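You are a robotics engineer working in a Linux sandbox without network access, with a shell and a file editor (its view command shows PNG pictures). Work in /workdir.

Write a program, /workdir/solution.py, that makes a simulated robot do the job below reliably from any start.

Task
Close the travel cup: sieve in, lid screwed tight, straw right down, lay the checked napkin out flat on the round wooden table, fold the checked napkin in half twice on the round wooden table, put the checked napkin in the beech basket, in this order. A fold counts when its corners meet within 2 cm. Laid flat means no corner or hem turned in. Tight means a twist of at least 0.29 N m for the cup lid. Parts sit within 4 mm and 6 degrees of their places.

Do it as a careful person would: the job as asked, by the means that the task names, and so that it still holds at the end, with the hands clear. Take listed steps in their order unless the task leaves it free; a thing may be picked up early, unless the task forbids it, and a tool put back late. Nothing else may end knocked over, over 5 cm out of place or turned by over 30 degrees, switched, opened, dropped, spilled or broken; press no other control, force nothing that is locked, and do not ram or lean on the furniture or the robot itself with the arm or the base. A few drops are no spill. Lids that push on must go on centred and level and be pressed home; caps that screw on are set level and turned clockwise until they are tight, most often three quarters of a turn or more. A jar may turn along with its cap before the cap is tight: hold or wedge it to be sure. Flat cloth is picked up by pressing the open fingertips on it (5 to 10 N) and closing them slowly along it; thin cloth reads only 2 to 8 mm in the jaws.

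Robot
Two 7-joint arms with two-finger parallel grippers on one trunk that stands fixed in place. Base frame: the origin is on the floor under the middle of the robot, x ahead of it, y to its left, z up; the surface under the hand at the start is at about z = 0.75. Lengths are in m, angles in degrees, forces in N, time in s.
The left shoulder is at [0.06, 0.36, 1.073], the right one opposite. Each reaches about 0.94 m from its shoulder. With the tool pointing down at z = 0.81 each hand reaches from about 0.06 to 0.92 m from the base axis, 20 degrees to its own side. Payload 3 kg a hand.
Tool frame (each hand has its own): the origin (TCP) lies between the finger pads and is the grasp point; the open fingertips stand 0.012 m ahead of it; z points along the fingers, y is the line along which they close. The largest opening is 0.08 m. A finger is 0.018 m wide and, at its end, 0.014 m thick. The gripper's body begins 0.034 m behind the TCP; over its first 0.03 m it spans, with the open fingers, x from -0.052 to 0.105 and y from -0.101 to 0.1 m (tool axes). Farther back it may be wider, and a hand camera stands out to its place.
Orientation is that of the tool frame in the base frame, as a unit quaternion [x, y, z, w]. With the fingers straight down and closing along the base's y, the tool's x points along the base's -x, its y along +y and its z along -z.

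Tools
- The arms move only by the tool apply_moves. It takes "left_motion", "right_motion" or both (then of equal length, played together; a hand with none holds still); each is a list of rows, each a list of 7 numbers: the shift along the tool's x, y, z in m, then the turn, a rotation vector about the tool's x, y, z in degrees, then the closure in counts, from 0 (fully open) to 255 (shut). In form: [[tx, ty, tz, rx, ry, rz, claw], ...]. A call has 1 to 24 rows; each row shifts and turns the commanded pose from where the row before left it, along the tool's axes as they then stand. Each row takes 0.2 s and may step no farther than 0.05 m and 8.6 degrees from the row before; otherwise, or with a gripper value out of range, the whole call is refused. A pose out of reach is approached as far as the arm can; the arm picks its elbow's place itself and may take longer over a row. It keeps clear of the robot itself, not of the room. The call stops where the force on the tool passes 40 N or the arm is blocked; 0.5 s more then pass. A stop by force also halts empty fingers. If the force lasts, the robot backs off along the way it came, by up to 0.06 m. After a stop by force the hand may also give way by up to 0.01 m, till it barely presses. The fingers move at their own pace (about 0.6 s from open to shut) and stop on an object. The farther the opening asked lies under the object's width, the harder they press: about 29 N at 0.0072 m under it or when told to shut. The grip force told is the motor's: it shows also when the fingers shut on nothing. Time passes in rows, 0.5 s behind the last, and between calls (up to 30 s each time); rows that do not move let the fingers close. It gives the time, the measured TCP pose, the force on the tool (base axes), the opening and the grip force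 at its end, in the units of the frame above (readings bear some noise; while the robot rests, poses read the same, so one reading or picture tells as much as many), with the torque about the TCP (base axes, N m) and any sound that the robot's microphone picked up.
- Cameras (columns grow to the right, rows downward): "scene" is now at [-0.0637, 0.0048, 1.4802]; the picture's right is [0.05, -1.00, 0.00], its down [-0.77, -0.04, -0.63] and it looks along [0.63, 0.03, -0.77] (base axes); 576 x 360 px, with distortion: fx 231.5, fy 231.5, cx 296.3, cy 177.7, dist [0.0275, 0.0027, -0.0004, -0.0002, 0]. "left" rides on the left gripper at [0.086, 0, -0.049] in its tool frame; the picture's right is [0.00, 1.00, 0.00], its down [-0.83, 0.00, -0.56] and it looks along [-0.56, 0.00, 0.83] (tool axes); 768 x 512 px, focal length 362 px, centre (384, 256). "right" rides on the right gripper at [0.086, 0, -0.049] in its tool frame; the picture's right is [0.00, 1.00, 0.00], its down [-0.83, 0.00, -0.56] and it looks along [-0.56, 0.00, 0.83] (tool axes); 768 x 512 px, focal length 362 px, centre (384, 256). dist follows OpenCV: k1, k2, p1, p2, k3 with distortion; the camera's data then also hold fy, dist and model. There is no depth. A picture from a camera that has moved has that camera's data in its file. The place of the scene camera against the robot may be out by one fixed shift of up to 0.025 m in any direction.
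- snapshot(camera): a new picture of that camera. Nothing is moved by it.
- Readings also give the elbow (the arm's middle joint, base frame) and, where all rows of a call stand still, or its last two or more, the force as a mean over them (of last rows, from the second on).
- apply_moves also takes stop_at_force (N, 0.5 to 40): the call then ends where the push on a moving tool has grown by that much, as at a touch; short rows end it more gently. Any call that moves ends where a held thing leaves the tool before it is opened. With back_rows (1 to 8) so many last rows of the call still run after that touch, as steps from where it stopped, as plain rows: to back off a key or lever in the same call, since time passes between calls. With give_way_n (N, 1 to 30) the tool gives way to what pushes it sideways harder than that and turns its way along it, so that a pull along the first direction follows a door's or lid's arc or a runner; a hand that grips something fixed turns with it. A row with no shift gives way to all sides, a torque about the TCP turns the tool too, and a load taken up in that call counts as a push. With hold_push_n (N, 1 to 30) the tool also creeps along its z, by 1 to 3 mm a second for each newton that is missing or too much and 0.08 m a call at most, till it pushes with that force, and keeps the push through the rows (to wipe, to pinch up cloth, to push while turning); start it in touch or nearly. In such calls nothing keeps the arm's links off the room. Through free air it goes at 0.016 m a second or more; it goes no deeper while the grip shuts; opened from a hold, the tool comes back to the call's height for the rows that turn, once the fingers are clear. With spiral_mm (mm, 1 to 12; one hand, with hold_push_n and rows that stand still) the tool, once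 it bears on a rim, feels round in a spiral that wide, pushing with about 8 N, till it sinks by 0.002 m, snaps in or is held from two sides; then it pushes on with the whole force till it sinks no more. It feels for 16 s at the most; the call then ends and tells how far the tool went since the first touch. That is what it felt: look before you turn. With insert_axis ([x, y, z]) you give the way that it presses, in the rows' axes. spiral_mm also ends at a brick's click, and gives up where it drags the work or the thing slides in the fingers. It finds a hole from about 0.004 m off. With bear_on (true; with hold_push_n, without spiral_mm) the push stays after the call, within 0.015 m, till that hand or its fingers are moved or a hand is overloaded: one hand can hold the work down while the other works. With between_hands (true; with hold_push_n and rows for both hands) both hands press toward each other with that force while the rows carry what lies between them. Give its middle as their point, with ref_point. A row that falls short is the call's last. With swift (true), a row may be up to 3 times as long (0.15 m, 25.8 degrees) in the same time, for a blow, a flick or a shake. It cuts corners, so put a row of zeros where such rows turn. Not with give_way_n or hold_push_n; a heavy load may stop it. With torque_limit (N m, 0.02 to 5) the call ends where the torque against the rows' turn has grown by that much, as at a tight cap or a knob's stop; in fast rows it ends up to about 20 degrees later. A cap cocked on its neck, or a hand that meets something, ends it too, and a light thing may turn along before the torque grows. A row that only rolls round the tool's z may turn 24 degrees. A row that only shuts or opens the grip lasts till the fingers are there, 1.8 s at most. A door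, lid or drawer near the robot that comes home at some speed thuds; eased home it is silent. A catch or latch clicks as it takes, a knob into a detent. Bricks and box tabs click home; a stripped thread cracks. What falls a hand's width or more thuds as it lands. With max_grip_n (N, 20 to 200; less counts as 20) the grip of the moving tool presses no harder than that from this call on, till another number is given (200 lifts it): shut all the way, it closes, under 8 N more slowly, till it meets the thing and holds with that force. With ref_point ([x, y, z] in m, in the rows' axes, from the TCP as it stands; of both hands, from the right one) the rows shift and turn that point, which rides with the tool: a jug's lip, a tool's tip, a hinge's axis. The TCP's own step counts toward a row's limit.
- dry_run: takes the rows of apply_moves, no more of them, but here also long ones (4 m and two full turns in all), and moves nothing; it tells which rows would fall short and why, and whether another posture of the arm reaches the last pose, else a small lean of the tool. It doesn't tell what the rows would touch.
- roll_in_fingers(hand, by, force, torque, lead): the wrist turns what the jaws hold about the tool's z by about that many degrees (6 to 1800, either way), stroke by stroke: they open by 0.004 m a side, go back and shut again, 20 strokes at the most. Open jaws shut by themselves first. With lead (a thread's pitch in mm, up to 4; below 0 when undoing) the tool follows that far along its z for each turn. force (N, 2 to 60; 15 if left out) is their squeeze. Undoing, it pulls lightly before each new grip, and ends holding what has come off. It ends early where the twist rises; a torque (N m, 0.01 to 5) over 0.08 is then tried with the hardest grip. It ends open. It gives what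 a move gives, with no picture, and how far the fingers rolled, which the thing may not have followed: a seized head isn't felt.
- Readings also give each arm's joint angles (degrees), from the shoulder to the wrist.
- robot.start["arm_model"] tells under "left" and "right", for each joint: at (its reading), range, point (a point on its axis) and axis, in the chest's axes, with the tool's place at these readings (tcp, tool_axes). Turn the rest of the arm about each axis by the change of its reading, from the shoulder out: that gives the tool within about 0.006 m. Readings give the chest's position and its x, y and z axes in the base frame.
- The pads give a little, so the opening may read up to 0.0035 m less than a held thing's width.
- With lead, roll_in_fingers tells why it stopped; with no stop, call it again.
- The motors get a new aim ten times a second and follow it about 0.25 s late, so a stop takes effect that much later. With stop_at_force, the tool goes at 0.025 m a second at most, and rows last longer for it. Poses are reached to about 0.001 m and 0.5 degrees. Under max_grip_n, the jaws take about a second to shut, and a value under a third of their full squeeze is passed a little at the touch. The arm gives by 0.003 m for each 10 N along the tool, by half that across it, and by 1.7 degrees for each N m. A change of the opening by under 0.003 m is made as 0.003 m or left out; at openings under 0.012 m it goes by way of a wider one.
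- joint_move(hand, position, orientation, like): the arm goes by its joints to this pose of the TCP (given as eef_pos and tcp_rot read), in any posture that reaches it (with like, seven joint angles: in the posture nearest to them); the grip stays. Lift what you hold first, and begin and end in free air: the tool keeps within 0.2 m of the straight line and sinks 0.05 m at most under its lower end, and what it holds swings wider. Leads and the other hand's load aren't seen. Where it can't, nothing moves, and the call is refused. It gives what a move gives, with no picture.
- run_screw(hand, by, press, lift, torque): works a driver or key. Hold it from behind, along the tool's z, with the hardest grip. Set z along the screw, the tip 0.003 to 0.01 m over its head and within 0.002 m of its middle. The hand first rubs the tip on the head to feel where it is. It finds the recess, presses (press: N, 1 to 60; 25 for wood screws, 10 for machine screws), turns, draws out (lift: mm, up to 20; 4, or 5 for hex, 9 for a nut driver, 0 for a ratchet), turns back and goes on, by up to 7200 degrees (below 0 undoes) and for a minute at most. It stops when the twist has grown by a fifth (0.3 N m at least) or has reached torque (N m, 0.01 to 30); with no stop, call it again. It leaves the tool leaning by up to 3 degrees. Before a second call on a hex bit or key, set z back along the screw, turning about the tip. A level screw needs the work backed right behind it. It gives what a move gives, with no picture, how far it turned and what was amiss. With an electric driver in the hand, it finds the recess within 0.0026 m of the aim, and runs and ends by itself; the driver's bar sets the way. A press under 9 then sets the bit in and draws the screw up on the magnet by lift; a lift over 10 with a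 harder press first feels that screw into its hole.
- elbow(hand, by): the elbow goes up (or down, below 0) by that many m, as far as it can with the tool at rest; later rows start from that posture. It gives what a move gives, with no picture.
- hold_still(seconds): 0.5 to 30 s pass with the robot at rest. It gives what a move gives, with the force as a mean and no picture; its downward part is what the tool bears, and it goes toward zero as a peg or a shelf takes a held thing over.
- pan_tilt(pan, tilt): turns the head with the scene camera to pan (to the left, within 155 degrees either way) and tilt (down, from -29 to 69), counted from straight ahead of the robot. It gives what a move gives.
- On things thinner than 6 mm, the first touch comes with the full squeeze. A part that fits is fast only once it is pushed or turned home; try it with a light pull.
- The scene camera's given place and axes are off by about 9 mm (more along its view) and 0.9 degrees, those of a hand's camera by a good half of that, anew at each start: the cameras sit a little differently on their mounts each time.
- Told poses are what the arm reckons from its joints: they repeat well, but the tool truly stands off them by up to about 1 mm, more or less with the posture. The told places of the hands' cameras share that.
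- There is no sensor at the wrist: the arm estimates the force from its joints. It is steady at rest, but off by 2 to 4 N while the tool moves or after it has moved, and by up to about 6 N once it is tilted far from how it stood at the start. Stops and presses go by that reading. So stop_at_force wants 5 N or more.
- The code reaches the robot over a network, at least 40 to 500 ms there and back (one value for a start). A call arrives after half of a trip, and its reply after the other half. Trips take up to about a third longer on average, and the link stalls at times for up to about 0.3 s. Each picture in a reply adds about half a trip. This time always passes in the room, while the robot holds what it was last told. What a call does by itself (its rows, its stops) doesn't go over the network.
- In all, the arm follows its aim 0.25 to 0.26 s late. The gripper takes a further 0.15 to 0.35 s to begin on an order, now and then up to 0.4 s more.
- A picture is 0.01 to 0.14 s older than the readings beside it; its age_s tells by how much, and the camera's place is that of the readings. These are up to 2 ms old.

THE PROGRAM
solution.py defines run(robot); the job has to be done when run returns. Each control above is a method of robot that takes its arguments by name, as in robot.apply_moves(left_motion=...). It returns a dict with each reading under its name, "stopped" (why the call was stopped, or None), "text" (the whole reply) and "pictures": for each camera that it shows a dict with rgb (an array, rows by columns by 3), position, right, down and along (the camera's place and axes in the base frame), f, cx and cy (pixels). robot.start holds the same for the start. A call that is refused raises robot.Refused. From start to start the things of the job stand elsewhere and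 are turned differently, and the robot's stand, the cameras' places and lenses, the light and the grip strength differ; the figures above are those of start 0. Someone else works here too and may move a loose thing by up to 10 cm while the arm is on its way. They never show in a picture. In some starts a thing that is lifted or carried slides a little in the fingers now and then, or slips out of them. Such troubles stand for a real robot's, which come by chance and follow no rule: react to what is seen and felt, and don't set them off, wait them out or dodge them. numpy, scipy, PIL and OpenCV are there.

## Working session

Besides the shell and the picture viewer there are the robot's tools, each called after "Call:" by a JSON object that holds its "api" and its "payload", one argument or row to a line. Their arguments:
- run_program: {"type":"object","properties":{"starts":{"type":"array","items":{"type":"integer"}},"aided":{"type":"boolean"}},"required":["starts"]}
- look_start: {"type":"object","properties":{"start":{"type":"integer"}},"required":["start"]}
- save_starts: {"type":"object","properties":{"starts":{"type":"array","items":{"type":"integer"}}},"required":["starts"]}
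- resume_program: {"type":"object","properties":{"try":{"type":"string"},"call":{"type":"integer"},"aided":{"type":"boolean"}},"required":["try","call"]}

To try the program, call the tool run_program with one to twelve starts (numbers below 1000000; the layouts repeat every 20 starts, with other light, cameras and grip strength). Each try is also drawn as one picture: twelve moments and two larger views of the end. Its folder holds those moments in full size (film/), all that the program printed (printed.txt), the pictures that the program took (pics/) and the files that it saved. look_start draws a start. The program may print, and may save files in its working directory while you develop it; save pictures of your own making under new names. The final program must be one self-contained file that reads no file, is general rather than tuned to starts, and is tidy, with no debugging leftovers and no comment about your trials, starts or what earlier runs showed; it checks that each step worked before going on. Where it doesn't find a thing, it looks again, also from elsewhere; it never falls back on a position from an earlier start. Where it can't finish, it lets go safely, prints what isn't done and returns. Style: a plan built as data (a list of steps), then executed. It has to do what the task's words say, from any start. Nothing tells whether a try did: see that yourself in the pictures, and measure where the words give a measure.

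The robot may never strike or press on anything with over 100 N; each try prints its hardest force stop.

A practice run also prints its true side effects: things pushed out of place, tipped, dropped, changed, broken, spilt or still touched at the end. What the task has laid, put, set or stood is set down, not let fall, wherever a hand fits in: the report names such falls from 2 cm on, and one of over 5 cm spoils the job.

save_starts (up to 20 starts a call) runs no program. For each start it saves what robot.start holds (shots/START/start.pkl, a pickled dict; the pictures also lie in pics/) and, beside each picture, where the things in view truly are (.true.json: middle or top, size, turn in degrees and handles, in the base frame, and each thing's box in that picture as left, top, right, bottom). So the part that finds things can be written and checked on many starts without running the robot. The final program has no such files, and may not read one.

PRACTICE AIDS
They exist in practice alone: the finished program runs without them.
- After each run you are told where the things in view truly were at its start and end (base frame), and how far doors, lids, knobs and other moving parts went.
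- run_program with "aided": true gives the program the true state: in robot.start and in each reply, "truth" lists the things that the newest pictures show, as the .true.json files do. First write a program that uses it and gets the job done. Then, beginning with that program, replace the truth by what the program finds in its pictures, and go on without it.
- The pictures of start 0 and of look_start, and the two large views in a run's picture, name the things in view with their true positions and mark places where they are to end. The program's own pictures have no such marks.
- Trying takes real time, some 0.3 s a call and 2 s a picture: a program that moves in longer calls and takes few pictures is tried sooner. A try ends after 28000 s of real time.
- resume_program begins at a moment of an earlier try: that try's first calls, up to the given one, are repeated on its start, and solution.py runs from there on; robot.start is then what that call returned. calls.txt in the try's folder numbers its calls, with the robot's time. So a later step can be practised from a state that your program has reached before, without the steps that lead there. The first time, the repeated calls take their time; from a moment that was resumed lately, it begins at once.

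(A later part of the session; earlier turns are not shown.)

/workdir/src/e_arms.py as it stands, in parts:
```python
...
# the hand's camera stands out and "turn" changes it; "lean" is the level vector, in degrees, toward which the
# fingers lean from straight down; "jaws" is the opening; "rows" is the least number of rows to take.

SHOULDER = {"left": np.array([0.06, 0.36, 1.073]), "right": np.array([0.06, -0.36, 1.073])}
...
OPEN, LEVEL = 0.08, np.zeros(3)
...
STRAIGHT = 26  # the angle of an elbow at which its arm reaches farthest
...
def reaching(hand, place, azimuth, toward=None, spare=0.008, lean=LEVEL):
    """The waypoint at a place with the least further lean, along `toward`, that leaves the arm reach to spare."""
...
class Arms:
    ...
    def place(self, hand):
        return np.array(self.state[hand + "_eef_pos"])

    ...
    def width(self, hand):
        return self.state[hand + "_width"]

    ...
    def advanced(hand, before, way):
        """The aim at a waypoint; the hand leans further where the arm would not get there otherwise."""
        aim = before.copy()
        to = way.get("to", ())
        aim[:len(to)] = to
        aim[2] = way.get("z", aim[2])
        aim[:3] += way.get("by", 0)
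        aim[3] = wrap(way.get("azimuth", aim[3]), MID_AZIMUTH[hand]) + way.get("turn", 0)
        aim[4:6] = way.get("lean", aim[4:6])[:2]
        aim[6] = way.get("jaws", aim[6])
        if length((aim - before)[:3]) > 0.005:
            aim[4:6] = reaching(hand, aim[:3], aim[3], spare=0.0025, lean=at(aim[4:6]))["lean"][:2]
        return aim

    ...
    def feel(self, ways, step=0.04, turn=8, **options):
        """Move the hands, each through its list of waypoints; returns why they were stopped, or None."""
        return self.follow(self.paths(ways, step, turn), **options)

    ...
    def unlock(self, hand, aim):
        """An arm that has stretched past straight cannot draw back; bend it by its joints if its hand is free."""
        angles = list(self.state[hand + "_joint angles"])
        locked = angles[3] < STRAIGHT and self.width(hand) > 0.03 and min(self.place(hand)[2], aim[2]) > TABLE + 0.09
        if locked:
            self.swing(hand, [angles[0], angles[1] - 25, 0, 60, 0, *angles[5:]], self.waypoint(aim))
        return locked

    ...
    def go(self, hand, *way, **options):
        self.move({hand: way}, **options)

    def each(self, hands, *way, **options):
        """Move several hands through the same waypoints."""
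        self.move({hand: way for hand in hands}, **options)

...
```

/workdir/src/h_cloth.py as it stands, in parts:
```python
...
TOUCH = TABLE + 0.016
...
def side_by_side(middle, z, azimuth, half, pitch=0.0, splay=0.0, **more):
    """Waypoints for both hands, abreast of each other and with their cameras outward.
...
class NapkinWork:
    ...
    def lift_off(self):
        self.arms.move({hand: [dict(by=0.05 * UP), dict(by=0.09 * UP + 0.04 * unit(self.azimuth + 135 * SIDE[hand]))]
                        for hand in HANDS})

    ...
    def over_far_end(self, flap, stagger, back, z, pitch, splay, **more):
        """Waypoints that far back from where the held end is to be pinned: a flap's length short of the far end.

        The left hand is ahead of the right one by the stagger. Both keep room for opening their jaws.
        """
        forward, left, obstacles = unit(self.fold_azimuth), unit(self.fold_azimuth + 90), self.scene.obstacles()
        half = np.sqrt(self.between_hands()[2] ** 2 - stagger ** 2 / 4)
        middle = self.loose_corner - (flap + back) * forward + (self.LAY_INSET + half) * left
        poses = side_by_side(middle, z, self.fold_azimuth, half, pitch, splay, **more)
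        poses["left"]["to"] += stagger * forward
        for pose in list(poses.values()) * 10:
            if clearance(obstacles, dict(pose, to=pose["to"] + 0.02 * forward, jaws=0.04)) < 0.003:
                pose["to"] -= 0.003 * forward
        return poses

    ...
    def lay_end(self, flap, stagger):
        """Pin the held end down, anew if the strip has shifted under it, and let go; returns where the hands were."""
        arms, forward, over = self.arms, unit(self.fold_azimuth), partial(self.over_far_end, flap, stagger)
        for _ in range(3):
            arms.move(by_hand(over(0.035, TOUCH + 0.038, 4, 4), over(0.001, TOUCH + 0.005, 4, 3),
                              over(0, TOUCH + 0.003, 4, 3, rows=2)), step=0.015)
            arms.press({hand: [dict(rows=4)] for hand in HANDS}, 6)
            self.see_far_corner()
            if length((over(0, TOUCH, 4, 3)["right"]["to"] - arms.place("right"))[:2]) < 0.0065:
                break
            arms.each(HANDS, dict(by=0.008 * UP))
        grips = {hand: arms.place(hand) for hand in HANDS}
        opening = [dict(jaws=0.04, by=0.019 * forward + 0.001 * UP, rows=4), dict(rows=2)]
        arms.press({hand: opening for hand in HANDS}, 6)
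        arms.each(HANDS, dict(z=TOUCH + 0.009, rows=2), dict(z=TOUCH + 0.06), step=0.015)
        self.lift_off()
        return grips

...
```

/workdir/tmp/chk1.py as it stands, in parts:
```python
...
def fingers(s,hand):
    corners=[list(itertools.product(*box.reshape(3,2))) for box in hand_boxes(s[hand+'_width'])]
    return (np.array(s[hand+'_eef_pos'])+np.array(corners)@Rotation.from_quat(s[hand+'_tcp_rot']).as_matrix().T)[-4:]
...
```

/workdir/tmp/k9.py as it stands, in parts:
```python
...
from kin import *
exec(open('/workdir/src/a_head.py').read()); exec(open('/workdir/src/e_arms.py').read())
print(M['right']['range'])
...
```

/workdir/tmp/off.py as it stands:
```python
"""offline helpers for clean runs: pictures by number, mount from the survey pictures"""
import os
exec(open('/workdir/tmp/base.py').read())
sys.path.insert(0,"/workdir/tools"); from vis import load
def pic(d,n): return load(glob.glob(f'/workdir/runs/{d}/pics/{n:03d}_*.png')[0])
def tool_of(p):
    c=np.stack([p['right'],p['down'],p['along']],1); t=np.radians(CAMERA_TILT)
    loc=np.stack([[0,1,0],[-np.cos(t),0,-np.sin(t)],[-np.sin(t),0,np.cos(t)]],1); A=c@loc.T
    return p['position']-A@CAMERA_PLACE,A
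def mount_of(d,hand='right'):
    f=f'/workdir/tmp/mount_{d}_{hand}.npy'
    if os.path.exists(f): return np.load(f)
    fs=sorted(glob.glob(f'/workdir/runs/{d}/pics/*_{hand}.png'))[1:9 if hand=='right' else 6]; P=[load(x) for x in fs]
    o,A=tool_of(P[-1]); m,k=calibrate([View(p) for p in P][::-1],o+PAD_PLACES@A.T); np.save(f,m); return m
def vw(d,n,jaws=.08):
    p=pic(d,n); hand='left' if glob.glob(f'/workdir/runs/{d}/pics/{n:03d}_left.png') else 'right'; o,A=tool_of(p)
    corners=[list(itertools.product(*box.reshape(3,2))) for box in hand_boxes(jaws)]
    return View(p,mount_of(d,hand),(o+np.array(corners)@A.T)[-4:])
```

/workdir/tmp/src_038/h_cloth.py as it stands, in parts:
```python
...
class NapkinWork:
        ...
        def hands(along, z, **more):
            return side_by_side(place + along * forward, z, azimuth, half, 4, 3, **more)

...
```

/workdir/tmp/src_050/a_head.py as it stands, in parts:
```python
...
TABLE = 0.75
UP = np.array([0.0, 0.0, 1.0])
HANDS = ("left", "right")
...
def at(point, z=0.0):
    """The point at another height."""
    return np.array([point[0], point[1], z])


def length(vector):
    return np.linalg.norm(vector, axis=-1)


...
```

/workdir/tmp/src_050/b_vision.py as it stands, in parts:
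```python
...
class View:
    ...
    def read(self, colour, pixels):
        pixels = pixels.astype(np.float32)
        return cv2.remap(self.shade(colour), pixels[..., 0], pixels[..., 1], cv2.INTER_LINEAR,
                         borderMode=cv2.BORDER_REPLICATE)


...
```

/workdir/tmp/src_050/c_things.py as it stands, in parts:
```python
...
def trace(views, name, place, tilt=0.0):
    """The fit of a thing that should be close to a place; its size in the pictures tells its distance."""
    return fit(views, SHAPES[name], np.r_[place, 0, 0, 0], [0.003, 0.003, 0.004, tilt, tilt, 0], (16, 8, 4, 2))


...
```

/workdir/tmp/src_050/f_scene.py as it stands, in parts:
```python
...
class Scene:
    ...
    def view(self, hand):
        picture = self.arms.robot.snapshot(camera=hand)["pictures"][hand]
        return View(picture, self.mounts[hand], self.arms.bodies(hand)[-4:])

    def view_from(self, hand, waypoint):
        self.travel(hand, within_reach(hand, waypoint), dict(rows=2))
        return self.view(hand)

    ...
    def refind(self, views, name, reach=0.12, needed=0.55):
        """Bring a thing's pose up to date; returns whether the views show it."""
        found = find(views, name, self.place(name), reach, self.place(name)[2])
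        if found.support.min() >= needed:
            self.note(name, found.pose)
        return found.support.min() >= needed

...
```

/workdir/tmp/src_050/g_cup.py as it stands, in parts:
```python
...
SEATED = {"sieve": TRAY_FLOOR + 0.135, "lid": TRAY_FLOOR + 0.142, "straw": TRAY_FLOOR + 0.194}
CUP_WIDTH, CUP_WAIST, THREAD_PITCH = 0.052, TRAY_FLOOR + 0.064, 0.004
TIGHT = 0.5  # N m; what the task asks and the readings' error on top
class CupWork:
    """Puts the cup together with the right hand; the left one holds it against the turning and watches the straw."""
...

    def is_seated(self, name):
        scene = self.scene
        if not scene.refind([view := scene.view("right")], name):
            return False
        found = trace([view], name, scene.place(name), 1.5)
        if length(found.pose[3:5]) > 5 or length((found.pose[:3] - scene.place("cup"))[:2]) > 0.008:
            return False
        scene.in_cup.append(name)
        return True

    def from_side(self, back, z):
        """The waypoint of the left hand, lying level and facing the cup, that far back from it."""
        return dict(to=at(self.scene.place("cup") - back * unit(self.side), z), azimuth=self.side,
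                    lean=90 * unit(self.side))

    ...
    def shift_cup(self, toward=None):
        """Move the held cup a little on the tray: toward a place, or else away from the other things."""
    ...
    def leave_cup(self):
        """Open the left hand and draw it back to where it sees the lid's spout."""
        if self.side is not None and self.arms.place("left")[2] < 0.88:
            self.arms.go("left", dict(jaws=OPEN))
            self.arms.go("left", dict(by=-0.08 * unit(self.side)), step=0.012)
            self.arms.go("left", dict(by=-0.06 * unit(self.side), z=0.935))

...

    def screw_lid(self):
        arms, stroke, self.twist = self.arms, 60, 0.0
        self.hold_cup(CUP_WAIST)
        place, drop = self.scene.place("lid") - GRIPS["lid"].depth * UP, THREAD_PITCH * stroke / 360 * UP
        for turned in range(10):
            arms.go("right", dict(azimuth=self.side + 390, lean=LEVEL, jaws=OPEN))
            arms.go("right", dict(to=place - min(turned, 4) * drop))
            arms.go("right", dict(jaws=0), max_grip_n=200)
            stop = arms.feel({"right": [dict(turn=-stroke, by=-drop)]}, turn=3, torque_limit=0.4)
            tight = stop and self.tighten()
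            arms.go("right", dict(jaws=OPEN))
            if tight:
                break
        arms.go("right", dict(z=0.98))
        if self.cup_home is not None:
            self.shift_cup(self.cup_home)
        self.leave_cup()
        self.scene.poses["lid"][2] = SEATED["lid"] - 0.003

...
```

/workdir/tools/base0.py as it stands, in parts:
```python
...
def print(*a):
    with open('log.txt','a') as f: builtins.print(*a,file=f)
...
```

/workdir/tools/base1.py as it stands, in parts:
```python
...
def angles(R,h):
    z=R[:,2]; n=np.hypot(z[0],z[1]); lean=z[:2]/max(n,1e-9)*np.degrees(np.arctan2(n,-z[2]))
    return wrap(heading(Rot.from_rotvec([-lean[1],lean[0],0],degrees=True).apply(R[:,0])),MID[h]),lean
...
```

View /workdir/tmp/m.png

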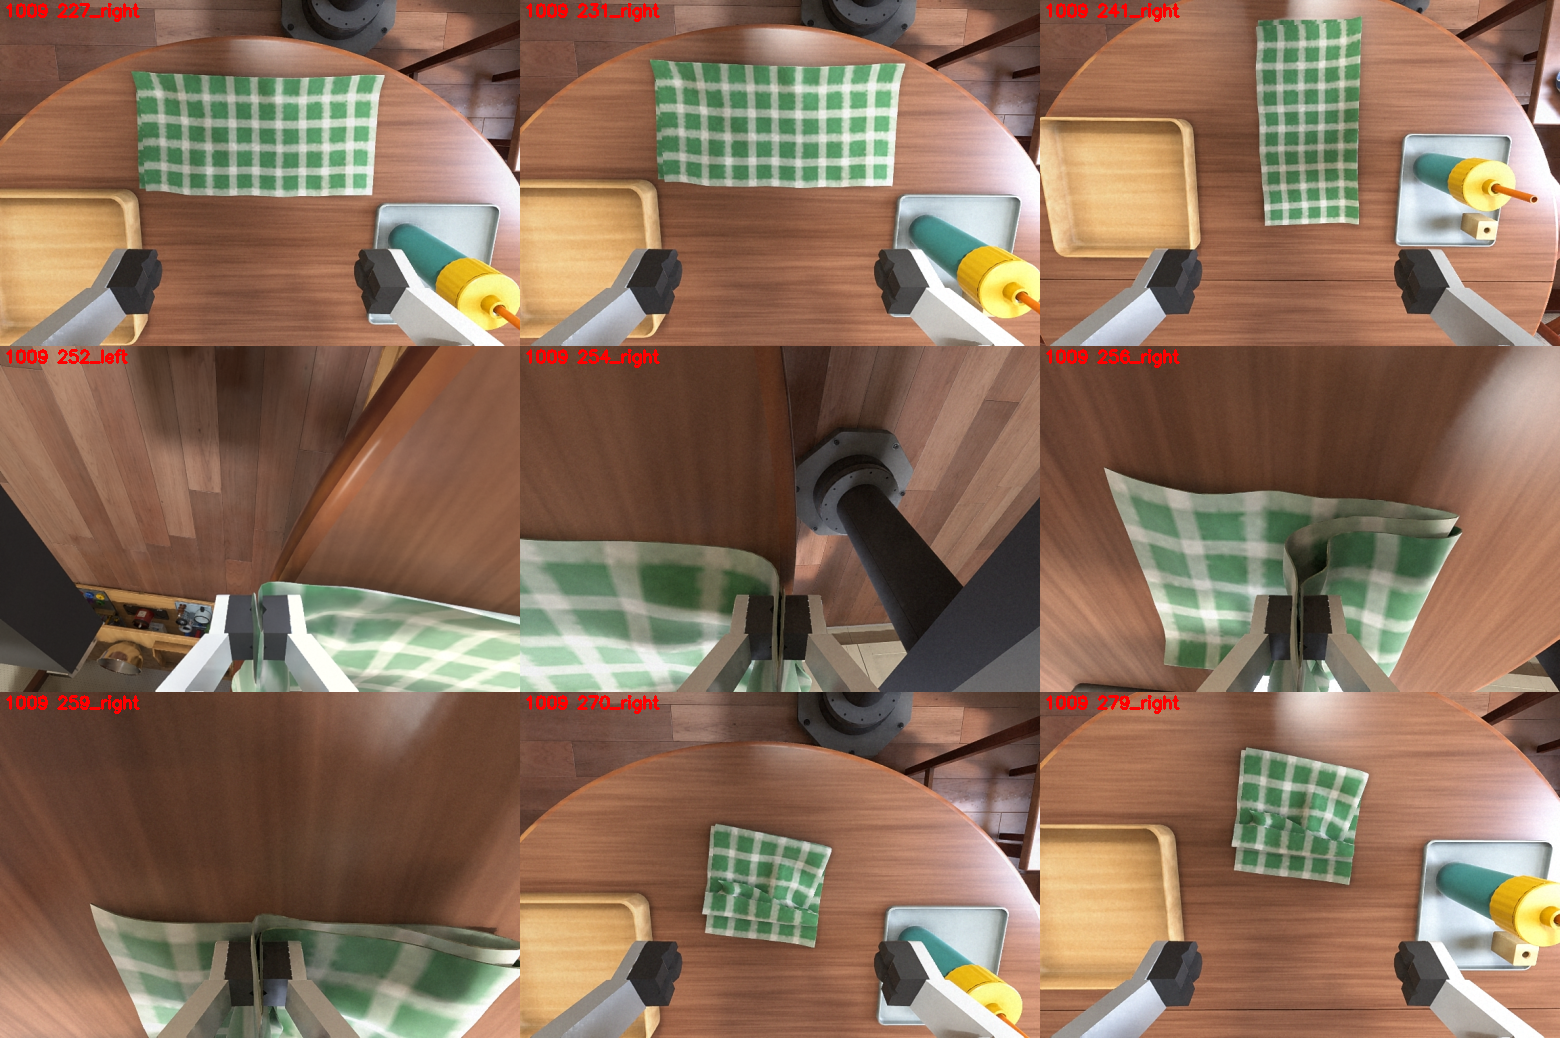

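```bash
cd /workdir; cp -r src tmp/src_053; python3 - <<'E'
p='src/g_cup.py'; s=open(p).read()
old=s[s.index('    def is_seated(self, name):'):s.index('    def from_side(')]
new='''    def sits_level(self, name, view):
        if not self.scene.refind([view], name):
            return False
        pose = trace([view], name, self.scene.place(name), 1.5).pose
        return length(pose[3:5]) < MOST_TILT[name] and length((pose[:3] - self.scene.place("cup"))[:2]) < 0.008

    def is_seated(self, name):
        """Whether a part sits level on the cup. Glare can mislead one view, so the hand looks from other sides too."""
        scene, above = self.scene, dict(to=at(self.scene.place("cup"), 0.97), lean=LEVEL)
        views = (scene.view_from("right", dict(above, azimuth=azimuth)) for azimuth in (250, 170))
        seated = any(self.sits_level(name, view) for view in itertools.chain([scene.view("right")], views))
        if seated:
            scene.in_cup.append(name)
        return seated

'''
s=s.replace(old,new)
s=s.replace('''CUP_WIDTH, CUP_WAIST''','''MOST_TILT = {"sieve": 7, "lid": 5}
CUP_WIDTH, CUP_WAIST''',1)
old='''        arms.go("right", dict(z=0.98))
        if self.cup_home is not None:
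            self.shift_cup(self.cup_home)
        self.leave_cup()
'''
new='''        self.ease_off()
        if self.cup_home is not None:
            arms.go("left", dict(jaws=0), max_grip_n=200)
            self.shift_cup(self.cup_home)
        self.leave_cup()
'''
assert old in s; s=s.replace(old,new)
s=s.replace('''    def screw_lid(self):
''','''    def ease_off(self):
        """Open both hands. The right one steadies the cup meanwhile, since it can cling to the left one's fingers."""
        self.arms.feel({"right": [dict(jaws=0)]}, max_grip_n=20)
        for hand in HANDS:
            self.arms.feel({hand: [dict(jaws=OPEN)]})
        self.arms.go("right", dict(z=0.98))

    def screw_lid(self):
''')
open(p,'w').write(s)
p='src/h_cloth.py'; s=open(p).read()
old='''        arms.each(HANDS, dict(z=TOUCH + 0.009, rows=2), dict(z=TOUCH + 0.06), step=0.015)
        self.lift_off()
'''
new='''        arms.feel({hand: [dict(z=TOUCH + 0.009, rows=2), dict(z=TOUCH + 0.06)] for hand in HANDS}, step=0.015)
        self.lift_off()
'''
assert old in s; s=s.replace(old,new)
open(p,'w').write(s)
E
grep -n "max_grip_n" src/*.py | cut -c1-150; grep -n "q\[" runs/050_start413/log.txt | grep "lay_end\|lift_off" | cut -c1-260; grep -n "q\[" runs/052_start413/log.txt | head -8 | cut -c1-260
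```

```text
src/g_cup.py:92:        arms.go("right", dict(jaws=0), max_grip_n=GRIPS[name].force)
src/g_cup.py:179:        arms.go("left", dict(jaws=0), max_grip_n=200)
src/g_cup.py:226:        self.arms.feel({"right": [dict(jaws=0)]}, max_grip_n=20)
src/g_cup.py:238:            arms.go("right", dict(jaws=0), max_grip_n=200)
src/g_cup.py:246:            arms.go("left", dict(jaws=0), max_grip_n=200)
src/h_cloth.py:145:            if not arms.feel({hand: closing(hand) for hand in spots}, hold_push_n=push, max_grip_n=20):
src/h_cloth.py:147:        arms.each(spots, dict(z=HELD, lean=LEVEL), dict(rows=2), max_grip_n=200)
src/h_cloth.py:197:            self.arms.feel({"right": [draw, dict(rows=2)]}, hold_push_n=self.DRAW_PUSH, max_grip_n=20)
src/h_cloth.py:666:                max_grip_n=200)
182:#174 t358 lift_off<drape<flatten l[362,-191,950] F[-2,0,-1] T0.07 w0.0598 g0 q[20,23,38,112,-18,51,-23] r[361,-546,949] F[2,1,1] T0.16 w0.0602 g0 q[-13,-19,-9,159,-5,40,-108] 
212:#202 t430 lift_off<fold_once<_run_code l[337,-186,940] F[-2,1,0] T0.08 w0.0304 g0 q[23,20,35,116,-16,48,-23] r[336,-550,940] F[1,0,0] T0.19 w0.0301 g0 q[-31,-21,9,163,5,38,-118] 
255:#232 t507 lay_end<fold_twice<_run_code l[579,-294,772] F[-2,0,0] T0.06 w0.0035 g6 q[42,86,20,25,-23,62,-42] r[551,-431,771] F[4,-1,6] T0.18 w0.0045 g21 q[-75,79,73,122,-93,67,-41] 
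256:#233 t508 lay_end<fold_twice<_run_code l[579,-293,768] F[-2,-1,1] T0.04 w0.0035 g5 q[42,86,20,26,-23,61,-42] r[551,-431,771] F[5,0,6] T0.18 w0.0045 g21 q[-75,79,73,122,-93,67,-41]  left hand out of reach, approached as far as the arm can: row 2 (row 2: the
259:#235 t511 lay_end<fold_twice<_run_code l[599,-294,771] F[-2,0,6] T0.01 w0.04 g0 q[42,92,21,16,-23,58,-44] r[570,-432,768] F[0,0,4] T0.21 w0.0397 g0 q[-72,80,72,118,-92,67,-42] 
260:#236 t513 lay_end<fold_twice<_run_code l[598,-294,824] F[-2,1,1] T0.07 w0.0403 g0 q[44,92,22,7,-23,67,-46] r[569,-432,826] F[1,0,1] T0.05 w0.0397 g0 q[-75,76,78,121,-87,70,-43] 
261:#237 t514 lift_off<lay_end<fold_twice l[600,-295,874] F[-3,0,2] T0.09 w0.0403 g0 q[43,90,46,6,-48,72,-45] r[560,-441,906] F[4,1,1] T0.23 w0.0397 g0 q[-80,73,88,124,-79,76,-45]  left hand out of reach, approached as far as the arm can: row 3 (row 3: joint 4
4:#210 t514 lift_off<locked<_run_code l[600,-295,874] F[-3,0,1] T0.07 w0.0403 g0 q[43,90,52,6,-53,72,-45] r[560,-441,906] F[3,1,1] T0.2 w0.0397 g0 q[-80,73,88,123,-79,76,-45]  left hand out of reach, approached as far as the arm can: row 3 (row 3: joint 4 at i
5:#211 t517 swing<unlock<lift_off l[570,-265,964] F[-1,0,-1] T0.0 w0.0403 g0 q[34,47,18,70,-17,50,-39] 
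23:#212 t520 let_go<_run_code<_run_module_as_main l[570,-265,964] F[-1,0,0] T0.09 w0.0502 g0 q[34,47,18,70,-17,50,-39] r[560,-441,906] F[2,0,1] T0.13 w0.0496 g0 q[-80,73,88,123,-79,76,-45] 
```

```bash
cd /workdir; python3 - <<'E'
p='src/e_arms.py'; s=open(p).read()
old='''            aim[4:6] = reaching(hand, aim[:3], aim[3], spare=0.0025, lean=at(aim[4:6]))["lean"][:2]
'''
new='''            aim[4:6] = reaching(hand, aim[:3], aim[3], None, way.get("spare", 0.0025), at(aim[4:6]))["lean"][:2]
'''
assert old in s; s=s.replace(old,new)
old='''# fingers lean from straight down; "jaws" is the opening; "rows" is the least number of rows to take.
'''
new='''# fingers lean from straight down; "jaws" is the opening; "rows" is the least number of rows to take; "spare" is
# the reach that the arm is to keep in hand.
'''
assert old in s; s=s.replace(old,new)
old='''        locked = angles[3] < STRAIGHT and self.width(hand) > 0.03 and min(self.place(hand)[2], aim[2]) > TABLE + 0.09
'''
new='''        locked = angles[3] < STRAIGHT and self.width(hand) > 0.03 and min(self.place(hand)[2], aim[2]) > TABLE + 0.07
'''
assert old in s; s=s.replace(old,new)
open(p,'w').write(s)
p='src/h_cloth.py'; s=open(p).read()
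old='''        poses = side_by_side(middle, z, self.fold_azimuth, half, pitch, splay, **more)
'''
new='''        poses = side_by_side(middle, z, self.fold_azimuth, half, pitch, splay, spare=0.006, **more)
'''
assert old in s; s=s.replace(old,new)
old='''        opening = [dict(jaws=0.04, by=0.019 * forward + 0.001 * UP, rows=4), dict(rows=2)]
'''
new='''        opening = [dict(jaws=0.04, by=0.019 * forward + 0.001 * UP, rows=4, spare=0.006), dict(rows=2)]
'''
assert old in s; s=s.replace(old,new)
old='''step=0.015)
        self.lift_off()
        return grips
'''
new='''step=0.015)
        with suppress(Failed):
            self.lift_off()
        return grips
'''
assert old in s; s=s.replace(old,new)
open(p,'w').write(s)
E
grep -n "def advanced" -A16 src/e_arms.py; cat tools/smoke.py | head -40
```

```text
115:    def advanced(hand, before, way):
116-        """The aim at a waypoint; the hand leans further where the arm would not get there otherwise."""
117-        aim = before.copy()
118-        to = way.get("to", ())
119-        aim[:len(to)] = to
120-        aim[2] = way.get("z", aim[2])
121-        aim[:3] += way.get("by", 0)
122-        aim[3] = wrap(way.get("azimuth", aim[3]), MID_AZIMUTH[hand]) + way.get("turn", 0)
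123-        aim[4:6] = way.get("lean", aim[4:6])[:2]
124-        aim[6] = way.get("jaws", aim[6])
125-        if length((aim - before)[:3]) > 0.005:
126-            aim[4:6] = reaching(hand, aim[:3], aim[3], None, way.get("spare", 0.0025), at(aim[4:6]))["lean"][:2]
127-        return aim
128-
129-    def paths(self, ways, step=0.04, turn=8):
130-        """The aims, row by row, that take the hands through their waypoints together."""
131-        paths = {hand: [self.aim[hand]] for hand in ways}
"""smoke test: kinematic fake robot with a flat rendered table; napkin state from the calling step"""
import sys,os,pickle,json,traceback,time; sys.path.insert(0,'/workdir/tools')
import numpy as np,cv2
from fake import Fake; from vis import load; from snaps import snaps
from scipy.spatial.transform import Rotation as Rot
os.makedirs('/workdir/tmp/dry',exist_ok=True); os.chdir('/workdir/tmp/dry'); os.system('rm -f log.txt snaps.jsonl')
G={}; exec(compile(open('/workdir/solution.py').read(),'solution.py','exec'),G)
k=int(sys.argv[1]); O=np.r_[G['SHIFT'][k],0]; S=snaps(f'/workdir/runs/032_start{k}')
mount=pickle.load(open('/workdir/tmp/cal021b.pkl','rb'))
real=lambda cam,tag:[load(s['file']) for s in S if s['cam']==cam and s['tag']==tag]
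class F(Fake):
    near={}; rect=None; draped=1e9
    def __init__(s,k):
        super().__init__(k); s.worst=1
    def apply_moves(s,**kw):
        for h in('left','right'):
            if h+'_motion' in kw:
                p=np.array(s.st[h+'_eef_pos']); R=Rot.from_quat(s.st[h+'_tcp_rot'])
                for r in kw[h+'_motion']:
                    p=p+R.apply(r[:3]); R=R*Rot.from_rotvec(r[3:6],degrees=True); f=R.as_matrix()[:,2]; w=p-0.207*f-G['SHOULDER'][h]
                    sp=min(0.719-np.hypot(w@f,np.linalg.norm(np.cross(w,f))-0.088),np.hypot(w@f,np.linalg.norm(np.cross(w,f))-0.088)-0.21)
                    if sp<0.0: print('\nREACH',h,round(sp,3),np.round(p-O,3),[x.name for x in traceback.extract_stack()[-8:-1]]); break
                    sc=G.get('SC')
                    if sc and 'block' in sc.poses and (step:=[x.name for x in traceback.extract_stack()]) :
                        q=((sc.obstacles()-p)@R.as_matrix())[:,None]; B=G['hand_boxes'](0.08*(1-r[6]/255)); c=np.linalg.norm(np.maximum(np.maximum(B[:,0::2]-q,q-B[:,1::2]),0),axis=2).min()
                        key=h[0]+':'+'<'.join(x for x in step[::-1] if x not in('apply_moves','call','feel','move','go','each','practise','run','<module>','sl','dr','do','execute'))
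                        if c<min(0.014,s.near.get(key,(1,))[0]): s.near[key]=(round(float(c),4),G['mm'](p-O))
        return super().apply_moves(**kw)
    def joint_move(s,**k): s.st[k['hand']+'_eef_pos']=np.array(k['position']); s.st[k['hand']+'_tcp_rot']=np.array(k['orientation']); return dict(s.st)
    def snapshot(s,camera):
        names=[f.name for f in traceback.extract_stack()]; fr={f.f_code.co_name:f for f,_ in traceback.walk_stack(None)}
        if camera=='scene': return dict(pictures={camera:load(f'/workdir/shots/{k}/pics/000_scene.png')})
        if 'survey' in names: return dict(pictures={camera:s.q[camera].pop(0)})
        if 'flatten' in names and s.st['time']<s.draped: return dict(pictures={camera:real('right','')[0 if 'look' in names else -1]})
        n=G['NW']
        if 'flatten' in names and 'shake_out' not in names: s.rect=(n.lane(-0.02),.33,.33,0)
        if 'is_flat' in names: s.rect=(n.lane(0),.33,.33,0)
        if 'draw_within_reach' in names: s.rect=(n.lane(-fr['draw_within_reach'].f_locals['back']),.33,.33,0)
        if 'strip_hems' in names or 'is_strip' in names: s.rect=(n.scene.napkin_place if s.rect[1]>.2 else s.rect[0],.168,.33,0)
        if 'fold_twice' in names and 'look' in names and 'packet' not in names: s.rect=(s.slid,.33,.168,n.fold_azimuth)
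```

```bash
cd /workdir; python3 - <<'E'
p='src/e_arms.py'; s=open(p).read()
old='''        if length((aim - before)[:3]) > 0.005:
'''
new='''        if length((aim - before)[:3]) > 0.005 or "spare" in way:
'''
assert old in s; s=s.replace(old,new)
open(p,'w').write(s)
E
tools/build.sh tmp/x47.py; timeout 200 python3 tools/smoke.py 9 2>&1 | tail -8 | cut -c1-400; tools/build.sh; python3 - <<'E'
exec(open('/workdir/tmp/off.py').read())
d='053_start1018'
class A:  pass
class S(Scene):
    def view(s,h): return vw(d,s.n)
    def view_from(s,h,w): print('other view',w); return vw(d,s.n)
for n in (100,118,137,155,185):
    s=S(None); s.n=n; s.poses={'cup':np.r_[.661,-.091,.874,0,0,0],'sieve':np.r_[.661,-.091,SEATED['sieve'],0,0,0]}
    print(n,CupWork(None,s).is_seated('sieve'),s.in_cup)
E
```

```text
2143 solution.py
NEAR r:follow<land<take_up<pinch_midline<fold_once (0.0068, '[547,-520,767]')
NEAR l:follow<press<land<take_up<pinch_midline<fold_once (0.0074, '[547,-211,767]')
NEAR r:follow<press<land<take_up<pinch_midline<fold_once (0.0068, '[547,-520,767]')
NEAR l:follow<take_up<pinch_midline<fold_once (0.0078, '[547,-211,767]')
NEAR r:follow<take_up<pinch_midline<fold_once (0.0068, '[547,-520,767]')
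NEAR l:follow<carry<fold_once (0.008, '[585,-212,918]')
NEAR r:follow<carry<fold_once (0.0093, '[547,-520,797]')
NEAR r:follow<lay_in_basket<stow (0.0108, '[578,-730,785]')
2044 solution.py
100 True ['cup', 'sieve']
118 True ['cup', 'sieve']
137 True ['cup', 'sieve']
other view {'to': array([ 0.661, -0.091,  0.97 ]), 'lean': array([0., 0., 0.]), 'azimuth': 250}
other view {'to': array([ 0.661, -0.091,  0.97 ]), 'lean': array([0., 0., 0.]), 'azimuth': 170}
155 False ['cup']
185 True ['cup', 'sieve']
```

Call:
{"api": "run_program", "payload": {
  "starts": [2009,2018,2002,2003,2006,2008,2011,2014,2016,2019,2005,2013]
}}

```text
start 2009: the program ran to its end; ended at 560 s after 282 calls; force stops 0; side effects: none; picture: runs/054_start2009/film.png
truly, at the start (base frame, m): travel cup middle [0.661, -0.091, 0.814], turned -90.0 degrees; pip sieve middle [0.758, -0.093, 0.773], turned -90.0 degrees; drinking straw middle [0.761, -0.006, 0.849], turned -90.0 degrees; cup lid middle [0.661, -0.004, 0.774], turned -90.0 degrees; checked napkin middle [0.598, -0.329, 0.767], its own corners [[0.7, -0.27, 0.752], [0.692, -0.36, 0.751], [0.613, -0.484, 0.751], [0.507, -0.289, 0.752]], 32% lying open; round wooden table top [0.883, -0.331, 0.75], turned -90.0 degrees; beech basket inside top [0.701, -0.606, 0.755], turned -90.0 degrees; cup tray middle [0.706, -0.051, 0.772], turned -90.0 degrees
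truly, at the end (base frame, m): travel cup middle [0.662, -0.092, 0.814], turned -90.0 degrees; drinking straw middle [0.662, -0.092, 0.853], turned -90.0 degrees; cup lid middle [0.662, -0.092, 0.883], turned 1.0 degrees; checked napkin middle [0.692, -0.613, 0.757], its own corners [[0.618, -0.696, 0.757], [0.633, -0.673, 0.758], [0.62, -0.685, 0.759], [0.621, -0.693, 0.756]], 26% lying open; round wooden table top [0.883, -0.331, 0.75], turned -90.0 degrees; beech basket inside top [0.701, -0.606, 0.755], turned -90.0 degrees; beech basket middle [0.701, -0.606, 0.77], turned -90.0 degrees; cup tray middle [0.706, -0.051, 0.772], turned -90.0 degrees
The job is done.

start 2018: the program ran to its end; ended at 622 s after 297 calls; force stops 0; side effects: none; picture: runs/054_start2018/film.png
truly, at the start (base frame, m): travel cup middle [0.661, -0.091, 0.814], turned -90.0 degrees; pip sieve middle [0.758, -0.093, 0.773], turned -90.0 degrees; drinking straw middle [0.761, -0.006, 0.849], turned -90.0 degrees; cup lid middle [0.661, -0.004, 0.774], turned -90.0 degrees; checked napkin middle [0.598, -0.329, 0.767], its own corners [[0.7, -0.27, 0.752], [0.692, -0.36, 0.751], [0.613, -0.484, 0.751], [0.507, -0.289, 0.752]], 32% lying open; round wooden table top [0.883, -0.331, 0.75], turned -90.0 degrees; beech basket inside top [0.701, -0.606, 0.755], turned -90.0 degrees; cup tray middle [0.706, -0.051, 0.772], turned -90.0 degrees
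truly, at the end (base frame, m): travel cup middle [0.661, -0.091, 0.814], turned -91.0 degrees; drinking straw middle [0.661, -0.09, 0.853], turned -90.0 degrees; cup lid middle [0.661, -0.091, 0.883], turned 8.0 degrees; checked napkin middle [0.689, -0.609, 0.757], its own corners [[0.619, -0.693, 0.756], [0.629, -0.672, 0.758], [0.617, -0.685, 0.761], [0.62, -0.69, 0.756]], 26% lying open; round wooden table top [0.883, -0.331, 0.75], turned -90.0 degrees; beech basket inside top [0.701, -0.606, 0.755], turned -90.0 degrees; beech basket middle [0.701, -0.606, 0.77], turned -90.0 degrees; cup tray middle [0.706, -0.051, 0.772], turned -90.0 degrees
The job is done.

start 2002: the program ran to its end; ended at 710 s after 321 calls; force stops 1, the hardest at 40 N; side effects: none; picture: runs/054_start2002/film.png
truly, at the start (base frame, m): travel cup middle [0.611, -0.141, 0.814], turned -90.0 degrees; pip sieve middle [0.708, -0.143, 0.773], turned -90.0 degrees; drinking straw middle [0.711, -0.056, 0.849], turned -90.0 degrees; cup lid middle [0.611, -0.054, 0.774], turned -90.0 degrees; checked napkin middle [0.548, -0.379, 0.767], its own corners [[0.65, -0.32, 0.752], [0.642, -0.41, 0.751], [0.563, -0.534, 0.751], [0.457, -0.339, 0.752]], 32% lying open; round wooden table top [0.833, -0.381, 0.75], turned -90.0 degrees; beech basket inside top [0.651, -0.656, 0.755], turned -90.0 degrees; cup tray middle [0.656, -0.101, 0.772], turned -90.0 degrees
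truly, at the end (base frame, m): travel cup middle [0.612, -0.142, 0.814], turned -92.0 degrees; drinking straw middle [0.611, -0.142, 0.853], turned -90.0 degrees; cup lid middle [0.612, -0.142, 0.883], turned 1.0 degrees; checked napkin middle [0.637, -0.662, 0.757], its own corners [[0.567, -0.745, 0.756], [0.565, -0.741, 0.758], [0.567, -0.737, 0.759], [0.569, -0.745, 0.756]], 26% lying open; round wooden table top [0.833, -0.381, 0.75], turned -90.0 degrees; beech basket inside top [0.651, -0.656, 0.755], turned -90.0 degrees; beech basket middle [0.651, -0.656, 0.77], turned -90.0 degrees; cup tray middle [0.656, -0.101, 0.772], turned -90.0 degrees
The job is done.

start 2003: the program ran to its end; ended at 581 s after 291 calls; force stops 3, the hardest at 40 N; side effects: none; picture: runs/054_start2003/film.png
truly, at the start (base frame, m): travel cup middle [0.611, -0.141, 0.814], turned -90.0 degrees; pip sieve middle [0.708, -0.143, 0.773], turned -90.0 degrees; drinking straw middle [0.711, -0.056, 0.849], turned -90.0 degrees; cup lid middle [0.611, -0.054, 0.774], turned -90.0 degrees; checked napkin middle [0.548, -0.379, 0.767], its own corners [[0.65, -0.32, 0.752], [0.642, -0.41, 0.751], [0.563, -0.534, 0.751], [0.457, -0.339, 0.752]], 32% lying open; round wooden table top [0.833, -0.381, 0.75], turned -90.0 degrees; beech basket inside top [0.651, -0.656, 0.755], turned -90.0 degrees; cup tray middle [0.656, -0.101, 0.772], turned -90.0 degrees; beech basket middle [0.651, -0.656, 0.77], turned -90.0 degrees
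truly, at the end (base frame, m): travel cup middle [0.612, -0.141, 0.814], turned -90.0 degrees; drinking straw middle [0.611, -0.141, 0.853], turned -90.0 degrees; cup lid middle [0.612, -0.141, 0.883], turned 13.0 degrees; checked napkin middle [0.638, -0.663, 0.757], its own corners [[0.566, -0.748, 0.757], [0.566, -0.742, 0.758], [0.57, -0.739, 0.759], [0.568, -0.744, 0.756]], 26% lying open; round wooden table top [0.833, -0.381, 0.75], turned -90.0 degrees; beech basket inside top [0.651, -0.656, 0.755], turned -90.0 degrees; beech basket middle [0.651, -0.656, 0.77], turned -90.0 degrees; cup tray middle [0.656, -0.101, 0.772], turned -90.0 degrees
The job is done.

start 2006: the program ran to its end; ended at 755 s after 320 calls; force stops 2, the hardest at 40 N; side effects: none; picture: runs/054_start2006/film.png
truly, at the start (base frame, m): travel cup middle [0.611, -0.141, 0.814], turned -90.0 degrees; pip sieve middle [0.708, -0.143, 0.773], turned -90.0 degrees; drinking straw middle [0.711, -0.056, 0.849], turned -90.0 degrees; cup lid middle [0.611, -0.054, 0.774], turned -90.0 degrees; checked napkin middle [0.548, -0.379, 0.767], its own corners [[0.65, -0.32, 0.752], [0.642, -0.41, 0.751], [0.563, -0.534, 0.751], [0.457, -0.339, 0.752]], 32% lying open; round wooden table top [0.833, -0.381, 0.75], turned -90.0 degrees; beech basket inside top [0.651, -0.656, 0.755], turned -90.0 degrees; cup tray middle [0.656, -0.101, 0.772], turned -90.0 degrees
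truly, at the end (base frame, m): travel cup middle [0.612, -0.141, 0.814], turned -92.0 degrees; drinking straw middle [0.612, -0.141, 0.853], turned -90.0 degrees; cup lid middle [0.612, -0.141, 0.883], turned -2.0 degrees; checked napkin middle [0.637, -0.66, 0.757], its own corners [[0.567, -0.747, 0.756], [0.567, -0.742, 0.758], [0.567, -0.737, 0.759], [0.57, -0.744, 0.756]], 26% lying open; round wooden table top [0.833, -0.381, 0.75], turned -90.0 degrees; beech basket inside top [0.651, -0.656, 0.755], turned -90.0 degrees; beech basket middle [0.651, -0.656, 0.77], turned -90.0 degrees; cup tray middle [0.656, -0.101, 0.772], turned -90.0 degrees
The job is done.

start 2008: the program ran to its end; ended at 599 s after 284 calls; force stops 1, the hardest at 40 N; side effects: none; picture: runs/054_start2008/film.png
truly, at the start (base frame, m): travel cup middle [0.611, -0.141, 0.814], turned -90.0 degrees; pip sieve middle [0.708, -0.143, 0.773], turned -90.0 degrees; drinking straw middle [0.711, -0.056, 0.849], turned -90.0 degrees; cup lid middle [0.611, -0.054, 0.774], turned -90.0 degrees; checked napkin middle [0.548, -0.379, 0.767], its own corners [[0.65, -0.32, 0.752], [0.642, -0.41, 0.751], [0.563, -0.534, 0.751], [0.457, -0.339, 0.752]], 32% lying open; round wooden table top [0.833, -0.381, 0.75], turned -90.0 degrees; beech basket inside top [0.651, -0.656, 0.755], turned -90.0 degrees; cup tray middle [0.656, -0.101, 0.772], turned -90.0 degrees
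truly, at the end (base frame, m): travel cup middle [0.611, -0.141, 0.814], turned -91.0 degrees; drinking straw middle [0.61, -0.14, 0.853], turned -90.0 degrees; cup lid middle [0.611, -0.141, 0.883], turned 8.0 degrees; checked napkin middle [0.642, -0.663, 0.757], its own corners [[0.57, -0.748, 0.756], [0.566, -0.741, 0.757], [0.568, -0.739, 0.758], [0.574, -0.747, 0.756]], 26% lying open; round wooden table top [0.833, -0.381, 0.75], turned -90.0 degrees; beech basket inside top [0.651, -0.656, 0.755], turned -90.0 degrees; beech basket middle [0.651, -0.656, 0.77], turned -90.0 degrees; cup tray middle [0.656, -0.101, 0.772], turned -90.0 degrees
The job is done.

start 2011: the program ran to its end; ended at 692 s after 329 calls; force stops 4, the hardest at 40 N; side effects: none; picture: runs/054_start2011/film.png
truly, at the start (base frame, m): travel cup middle [0.611, -0.091, 0.814], turned -90.0 degrees; pip sieve middle [0.708, -0.093, 0.773], turned -90.0 degrees; drinking straw middle [0.711, -0.006, 0.849], turned -90.0 degrees; cup lid middle [0.611, -0.004, 0.774], turned -90.0 degrees; checked napkin middle [0.548, -0.329, 0.767], its own corners [[0.65, -0.27, 0.752], [0.642, -0.36, 0.751], [0.563, -0.484, 0.751], [0.457, -0.289, 0.752]], 32% lying open; round wooden table top [0.833, -0.331, 0.75], turned -90.0 degrees; beech basket inside top [0.651, -0.606, 0.755], turned -90.0 degrees; cup tray middle [0.656, -0.051, 0.772], turned -90.0 degrees
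truly, at the end (base frame, m): travel cup middle [0.611, -0.09, 0.814], turned -91.0 degrees; drinking straw middle [0.61, -0.091, 0.853], turned -90.0 degrees; cup lid middle [0.611, -0.09, 0.883], turned 6.0 degrees; checked napkin middle [0.637, -0.613, 0.757], its own corners [[0.565, -0.698, 0.757], [0.563, -0.693, 0.759], [0.563, -0.688, 0.759], [0.569, -0.696, 0.756]], 26% lying open; round wooden table top [0.833, -0.331, 0.75], turned -90.0 degrees; beech basket inside top [0.651, -0.606, 0.755], turned -90.0 degrees; beech basket middle [0.651, -0.606, 0.77], turned -90.0 degrees; cup tray middle [0.656, -0.051, 0.772], turned -90.0 degrees
Could not put the sieve in: the sieve has moved
Could not lay the napkin out flat: it does not look right
The job is done.

start 2014: the program ran to its end; ended at 570 s after 304 calls; force stops 1, the hardest at 40 N; side effects: none; picture: runs/054_start2014/film.png
truly, at the start (base frame, m): travel cup middle [0.611, -0.141, 0.814], turned -90.0 degrees; pip sieve middle [0.708, -0.143, 0.773], turned -90.0 degrees; drinking straw middle [0.711, -0.056, 0.849], turned -90.0 degrees; cup lid middle [0.611, -0.054, 0.774], turned -90.0 degrees; checked napkin middle [0.548, -0.379, 0.767], its own corners [[0.65, -0.32, 0.752], [0.642, -0.41, 0.751], [0.563, -0.534, 0.751], [0.457, -0.339, 0.752]], 32% lying open; round wooden table top [0.833, -0.381, 0.75], turned -90.0 degrees; beech basket inside top [0.651, -0.656, 0.755], turned -90.0 degrees; cup tray middle [0.656, -0.101, 0.772], turned -90.0 degrees
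truly, at the end (base frame, m): travel cup middle [0.611, -0.141, 0.814], turned -92.0 degrees; drinking straw middle [0.61, -0.141, 0.853], turned -90.0 degrees; cup lid middle [0.611, -0.141, 0.883], turned -2.0 degrees; checked napkin middle [0.591, -0.273, 0.758], its own corners [[0.625, -0.402, 0.751], [0.593, -0.323, 0.752], [0.581, -0.303, 0.756], [0.622, -0.396, 0.751]], 26% lying open; round wooden table top [0.833, -0.381, 0.75], turned -90.0 degrees; beech basket inside top [0.651, -0.656, 0.755], turned -90.0 degrees; cup tray middle [0.656, -0.101, 0.772], turned -90.0 degrees
Could not fold the napkin twice: it does not look right
Could not even out the napkin's first fold: the top layer's corner is not to be seen
Could not even out the napkin's first fold: the top layer's corner is not to be seen
Not done: even out the napkin's first fold; fold the napkin twice; even out the napkin's second fold; put the napkin in the basket; even out the stowed napkin

start 2016: the program ran to its end; ended at 609 s after 322 calls; force stops 2, the hardest at 40 N; side effects: none; picture: runs/054_start2016/film.png
truly, at the start (base frame, m): travel cup middle [0.611, -0.141, 0.814], turned -90.0 degrees; pip sieve middle [0.708, -0.143, 0.773], turned -90.0 degrees; drinking straw middle [0.711, -0.056, 0.849], turned -90.0 degrees; cup lid middle [0.611, -0.054, 0.774], turned -90.0 degrees; checked napkin middle [0.548, -0.379, 0.767], its own corners [[0.65, -0.32, 0.752], [0.642, -0.41, 0.751], [0.563, -0.534, 0.751], [0.457, -0.339, 0.752]], 32% lying open; round wooden table top [0.833, -0.381, 0.75], turned -90.0 degrees; beech basket inside top [0.651, -0.656, 0.755], turned -90.0 degrees; cup tray middle [0.656, -0.101, 0.772], turned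 -90.0 degrees
truly, at the end (base frame, m): travel cup middle [0.611, -0.143, 0.814], turned -92.0 degrees; drinking straw middle [0.61, -0.143, 0.853], turned -90.0 degrees; cup lid middle [0.611, -0.143, 0.883], turned 2.0 degrees; checked napkin middle [0.637, -0.661, 0.757], its own corners [[0.572, -0.751, 0.756], [0.569, -0.745, 0.759], [0.568, -0.742, 0.76], [0.575, -0.75, 0.756]], 26% lying open; round wooden table top [0.833, -0.381, 0.75], turned -90.0 degrees; beech basket inside top [0.651, -0.656, 0.755], turned -90.0 degrees; beech basket middle [0.651, -0.656, 0.77], turned -90.0 degrees; cup tray middle [0.656, -0.101, 0.772], turned -90.0 degrees
Could not put the sieve in: a move was stopped: stopped in row 4 (right hand): the held thing left the tool
The job is done.

start 2019: the program ran to its end; ended at 685 s after 303 calls; force stops 0; side effects: none; picture: runs/054_start2019/film.png
truly, at the start (base frame, m): travel cup middle [0.661, -0.091, 0.814], turned -90.0 degrees; pip sieve middle [0.758, -0.093, 0.773], turned -90.0 degrees; drinking straw middle [0.761, -0.006, 0.849], turned -90.0 degrees; cup lid middle [0.661, -0.004, 0.774], turned -90.0 degrees; checked napkin middle [0.598, -0.329, 0.767], its own corners [[0.7, -0.27, 0.752], [0.692, -0.36, 0.751], [0.613, -0.484, 0.751], [0.507, -0.289, 0.752]], 32% lying open; round wooden table top [0.883, -0.331, 0.75], turned -90.0 degrees; beech basket inside top [0.701, -0.606, 0.755], turned -90.0 degrees
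truly, at the end (base frame, m): travel cup middle [0.66, -0.093, 0.814], turned -90.0 degrees; drinking straw middle [0.66, -0.093, 0.853], turned -90.0 degrees; cup lid middle [0.66, -0.093, 0.883], turned 9.0 degrees; checked napkin middle [0.694, -0.616, 0.757], its own corners [[0.617, -0.695, 0.757], [0.615, -0.689, 0.758], [0.622, -0.682, 0.759], [0.62, -0.692, 0.756]], 27% lying open; round wooden table top [0.883, -0.331, 0.75], turned -90.0 degrees; beech basket inside top [0.701, -0.606, 0.755], turned -90.0 degrees; beech basket middle [0.701, -0.606, 0.77], turned -90.0 degrees; cup tray middle [0.706, -0.051, 0.772], turned -90.0 degrees
The job is done.

start 2005: the program ran to its end; ended at 665 s after 325 calls; force stops 2, the hardest at 40 N; side effects: none; picture: runs/054_start2005/film.png
truly, at the start (base frame, m): travel cup middle [0.661, -0.191, 0.814], turned -90.0 degrees; pip sieve middle [0.758, -0.193, 0.773], turned -90.0 degrees; drinking straw middle [0.761, -0.106, 0.849], turned -90.0 degrees; cup lid middle [0.661, -0.104, 0.774], turned -90.0 degrees; checked napkin middle [0.598, -0.429, 0.767], its own corners [[0.7, -0.37, 0.752], [0.692, -0.46, 0.751], [0.613, -0.584, 0.751], [0.507, -0.389, 0.752]], 32% lying open; round wooden table top [0.883, -0.431, 0.75], turned -90.0 degrees; beech basket inside top [0.701, -0.706, 0.755], turned -90.0 degrees; cup tray middle [0.706, -0.151, 0.772], turned -90.0 degrees
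truly, at the end (base frame, m): travel cup middle [0.661, -0.195, 0.814], turned -93.0 degrees; drinking straw middle [0.661, -0.194, 0.853], turned -89.0 degrees; cup lid middle [0.661, -0.195, 0.883], turned -4.0 degrees; checked napkin middle [0.687, -0.713, 0.757], its own corners [[0.616, -0.799, 0.757], [0.619, -0.797, 0.762], [0.618, -0.791, 0.761], [0.617, -0.798, 0.756]], 26% lying open; round wooden table top [0.883, -0.431, 0.75], turned -90.0 degrees; beech basket inside top [0.701, -0.706, 0.755], turned -90.0 degrees; beech basket middle [0.701, -0.706, 0.77], turned -90.0 degrees; cup tray middle [0.706, -0.151, 0.772], turned -90.0 degrees
The job is done.

start 2013: the program ran to its end; ended at 723 s after 379 calls; force stops 1, the hardest at 40 N; side effects: none; picture: runs/054_start2013/film.png
truly, at the start (base frame, m): travel cup middle [0.661, -0.091, 0.814], turned -90.0 degrees; pip sieve middle [0.758, -0.093, 0.773], turned -90.0 degrees; drinking straw middle [0.761, -0.006, 0.849], turned -90.0 degrees; cup lid middle [0.661, -0.004, 0.774], turned -90.0 degrees; checked napkin middle [0.598, -0.329, 0.767], its own corners [[0.7, -0.27, 0.752], [0.692, -0.36, 0.751], [0.613, -0.484, 0.751], [0.507, -0.289, 0.752]], 32% lying open; round wooden table top [0.883, -0.331, 0.75], turned -90.0 degrees; beech basket inside top [0.701, -0.606, 0.755], turned -90.0 degrees; cup tray middle [0.706, -0.051, 0.772], turned -90.0 degrees
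truly, at the end (base frame, m): travel cup middle [0.653, -0.085, 0.814], turned -90.0 degrees; drinking straw middle [0.652, -0.085, 0.853], turned -90.0 degrees; cup lid middle [0.653, -0.085, 0.883], turned 13.0 degrees; checked napkin middle [0.692, -0.613, 0.757], its own corners [[0.616, -0.692, 0.763], [0.619, -0.69, 0.768], [0.62, -0.686, 0.767], [0.62, -0.688, 0.761]], 26% lying open; round wooden table top [0.883, -0.331, 0.75], turned -90.0 degrees; beech basket inside top [0.701, -0.606, 0.755], turned -90.0 degrees; beech basket middle [0.701, -0.606, 0.77], turned -90.0 degrees; cup tray middle [0.706, -0.051, 0.772], turned -90.0 degrees
Could not lay the napkin out flat: it does not look right
Could not lay the napkin out flat: it does not look right
The job is done.
```

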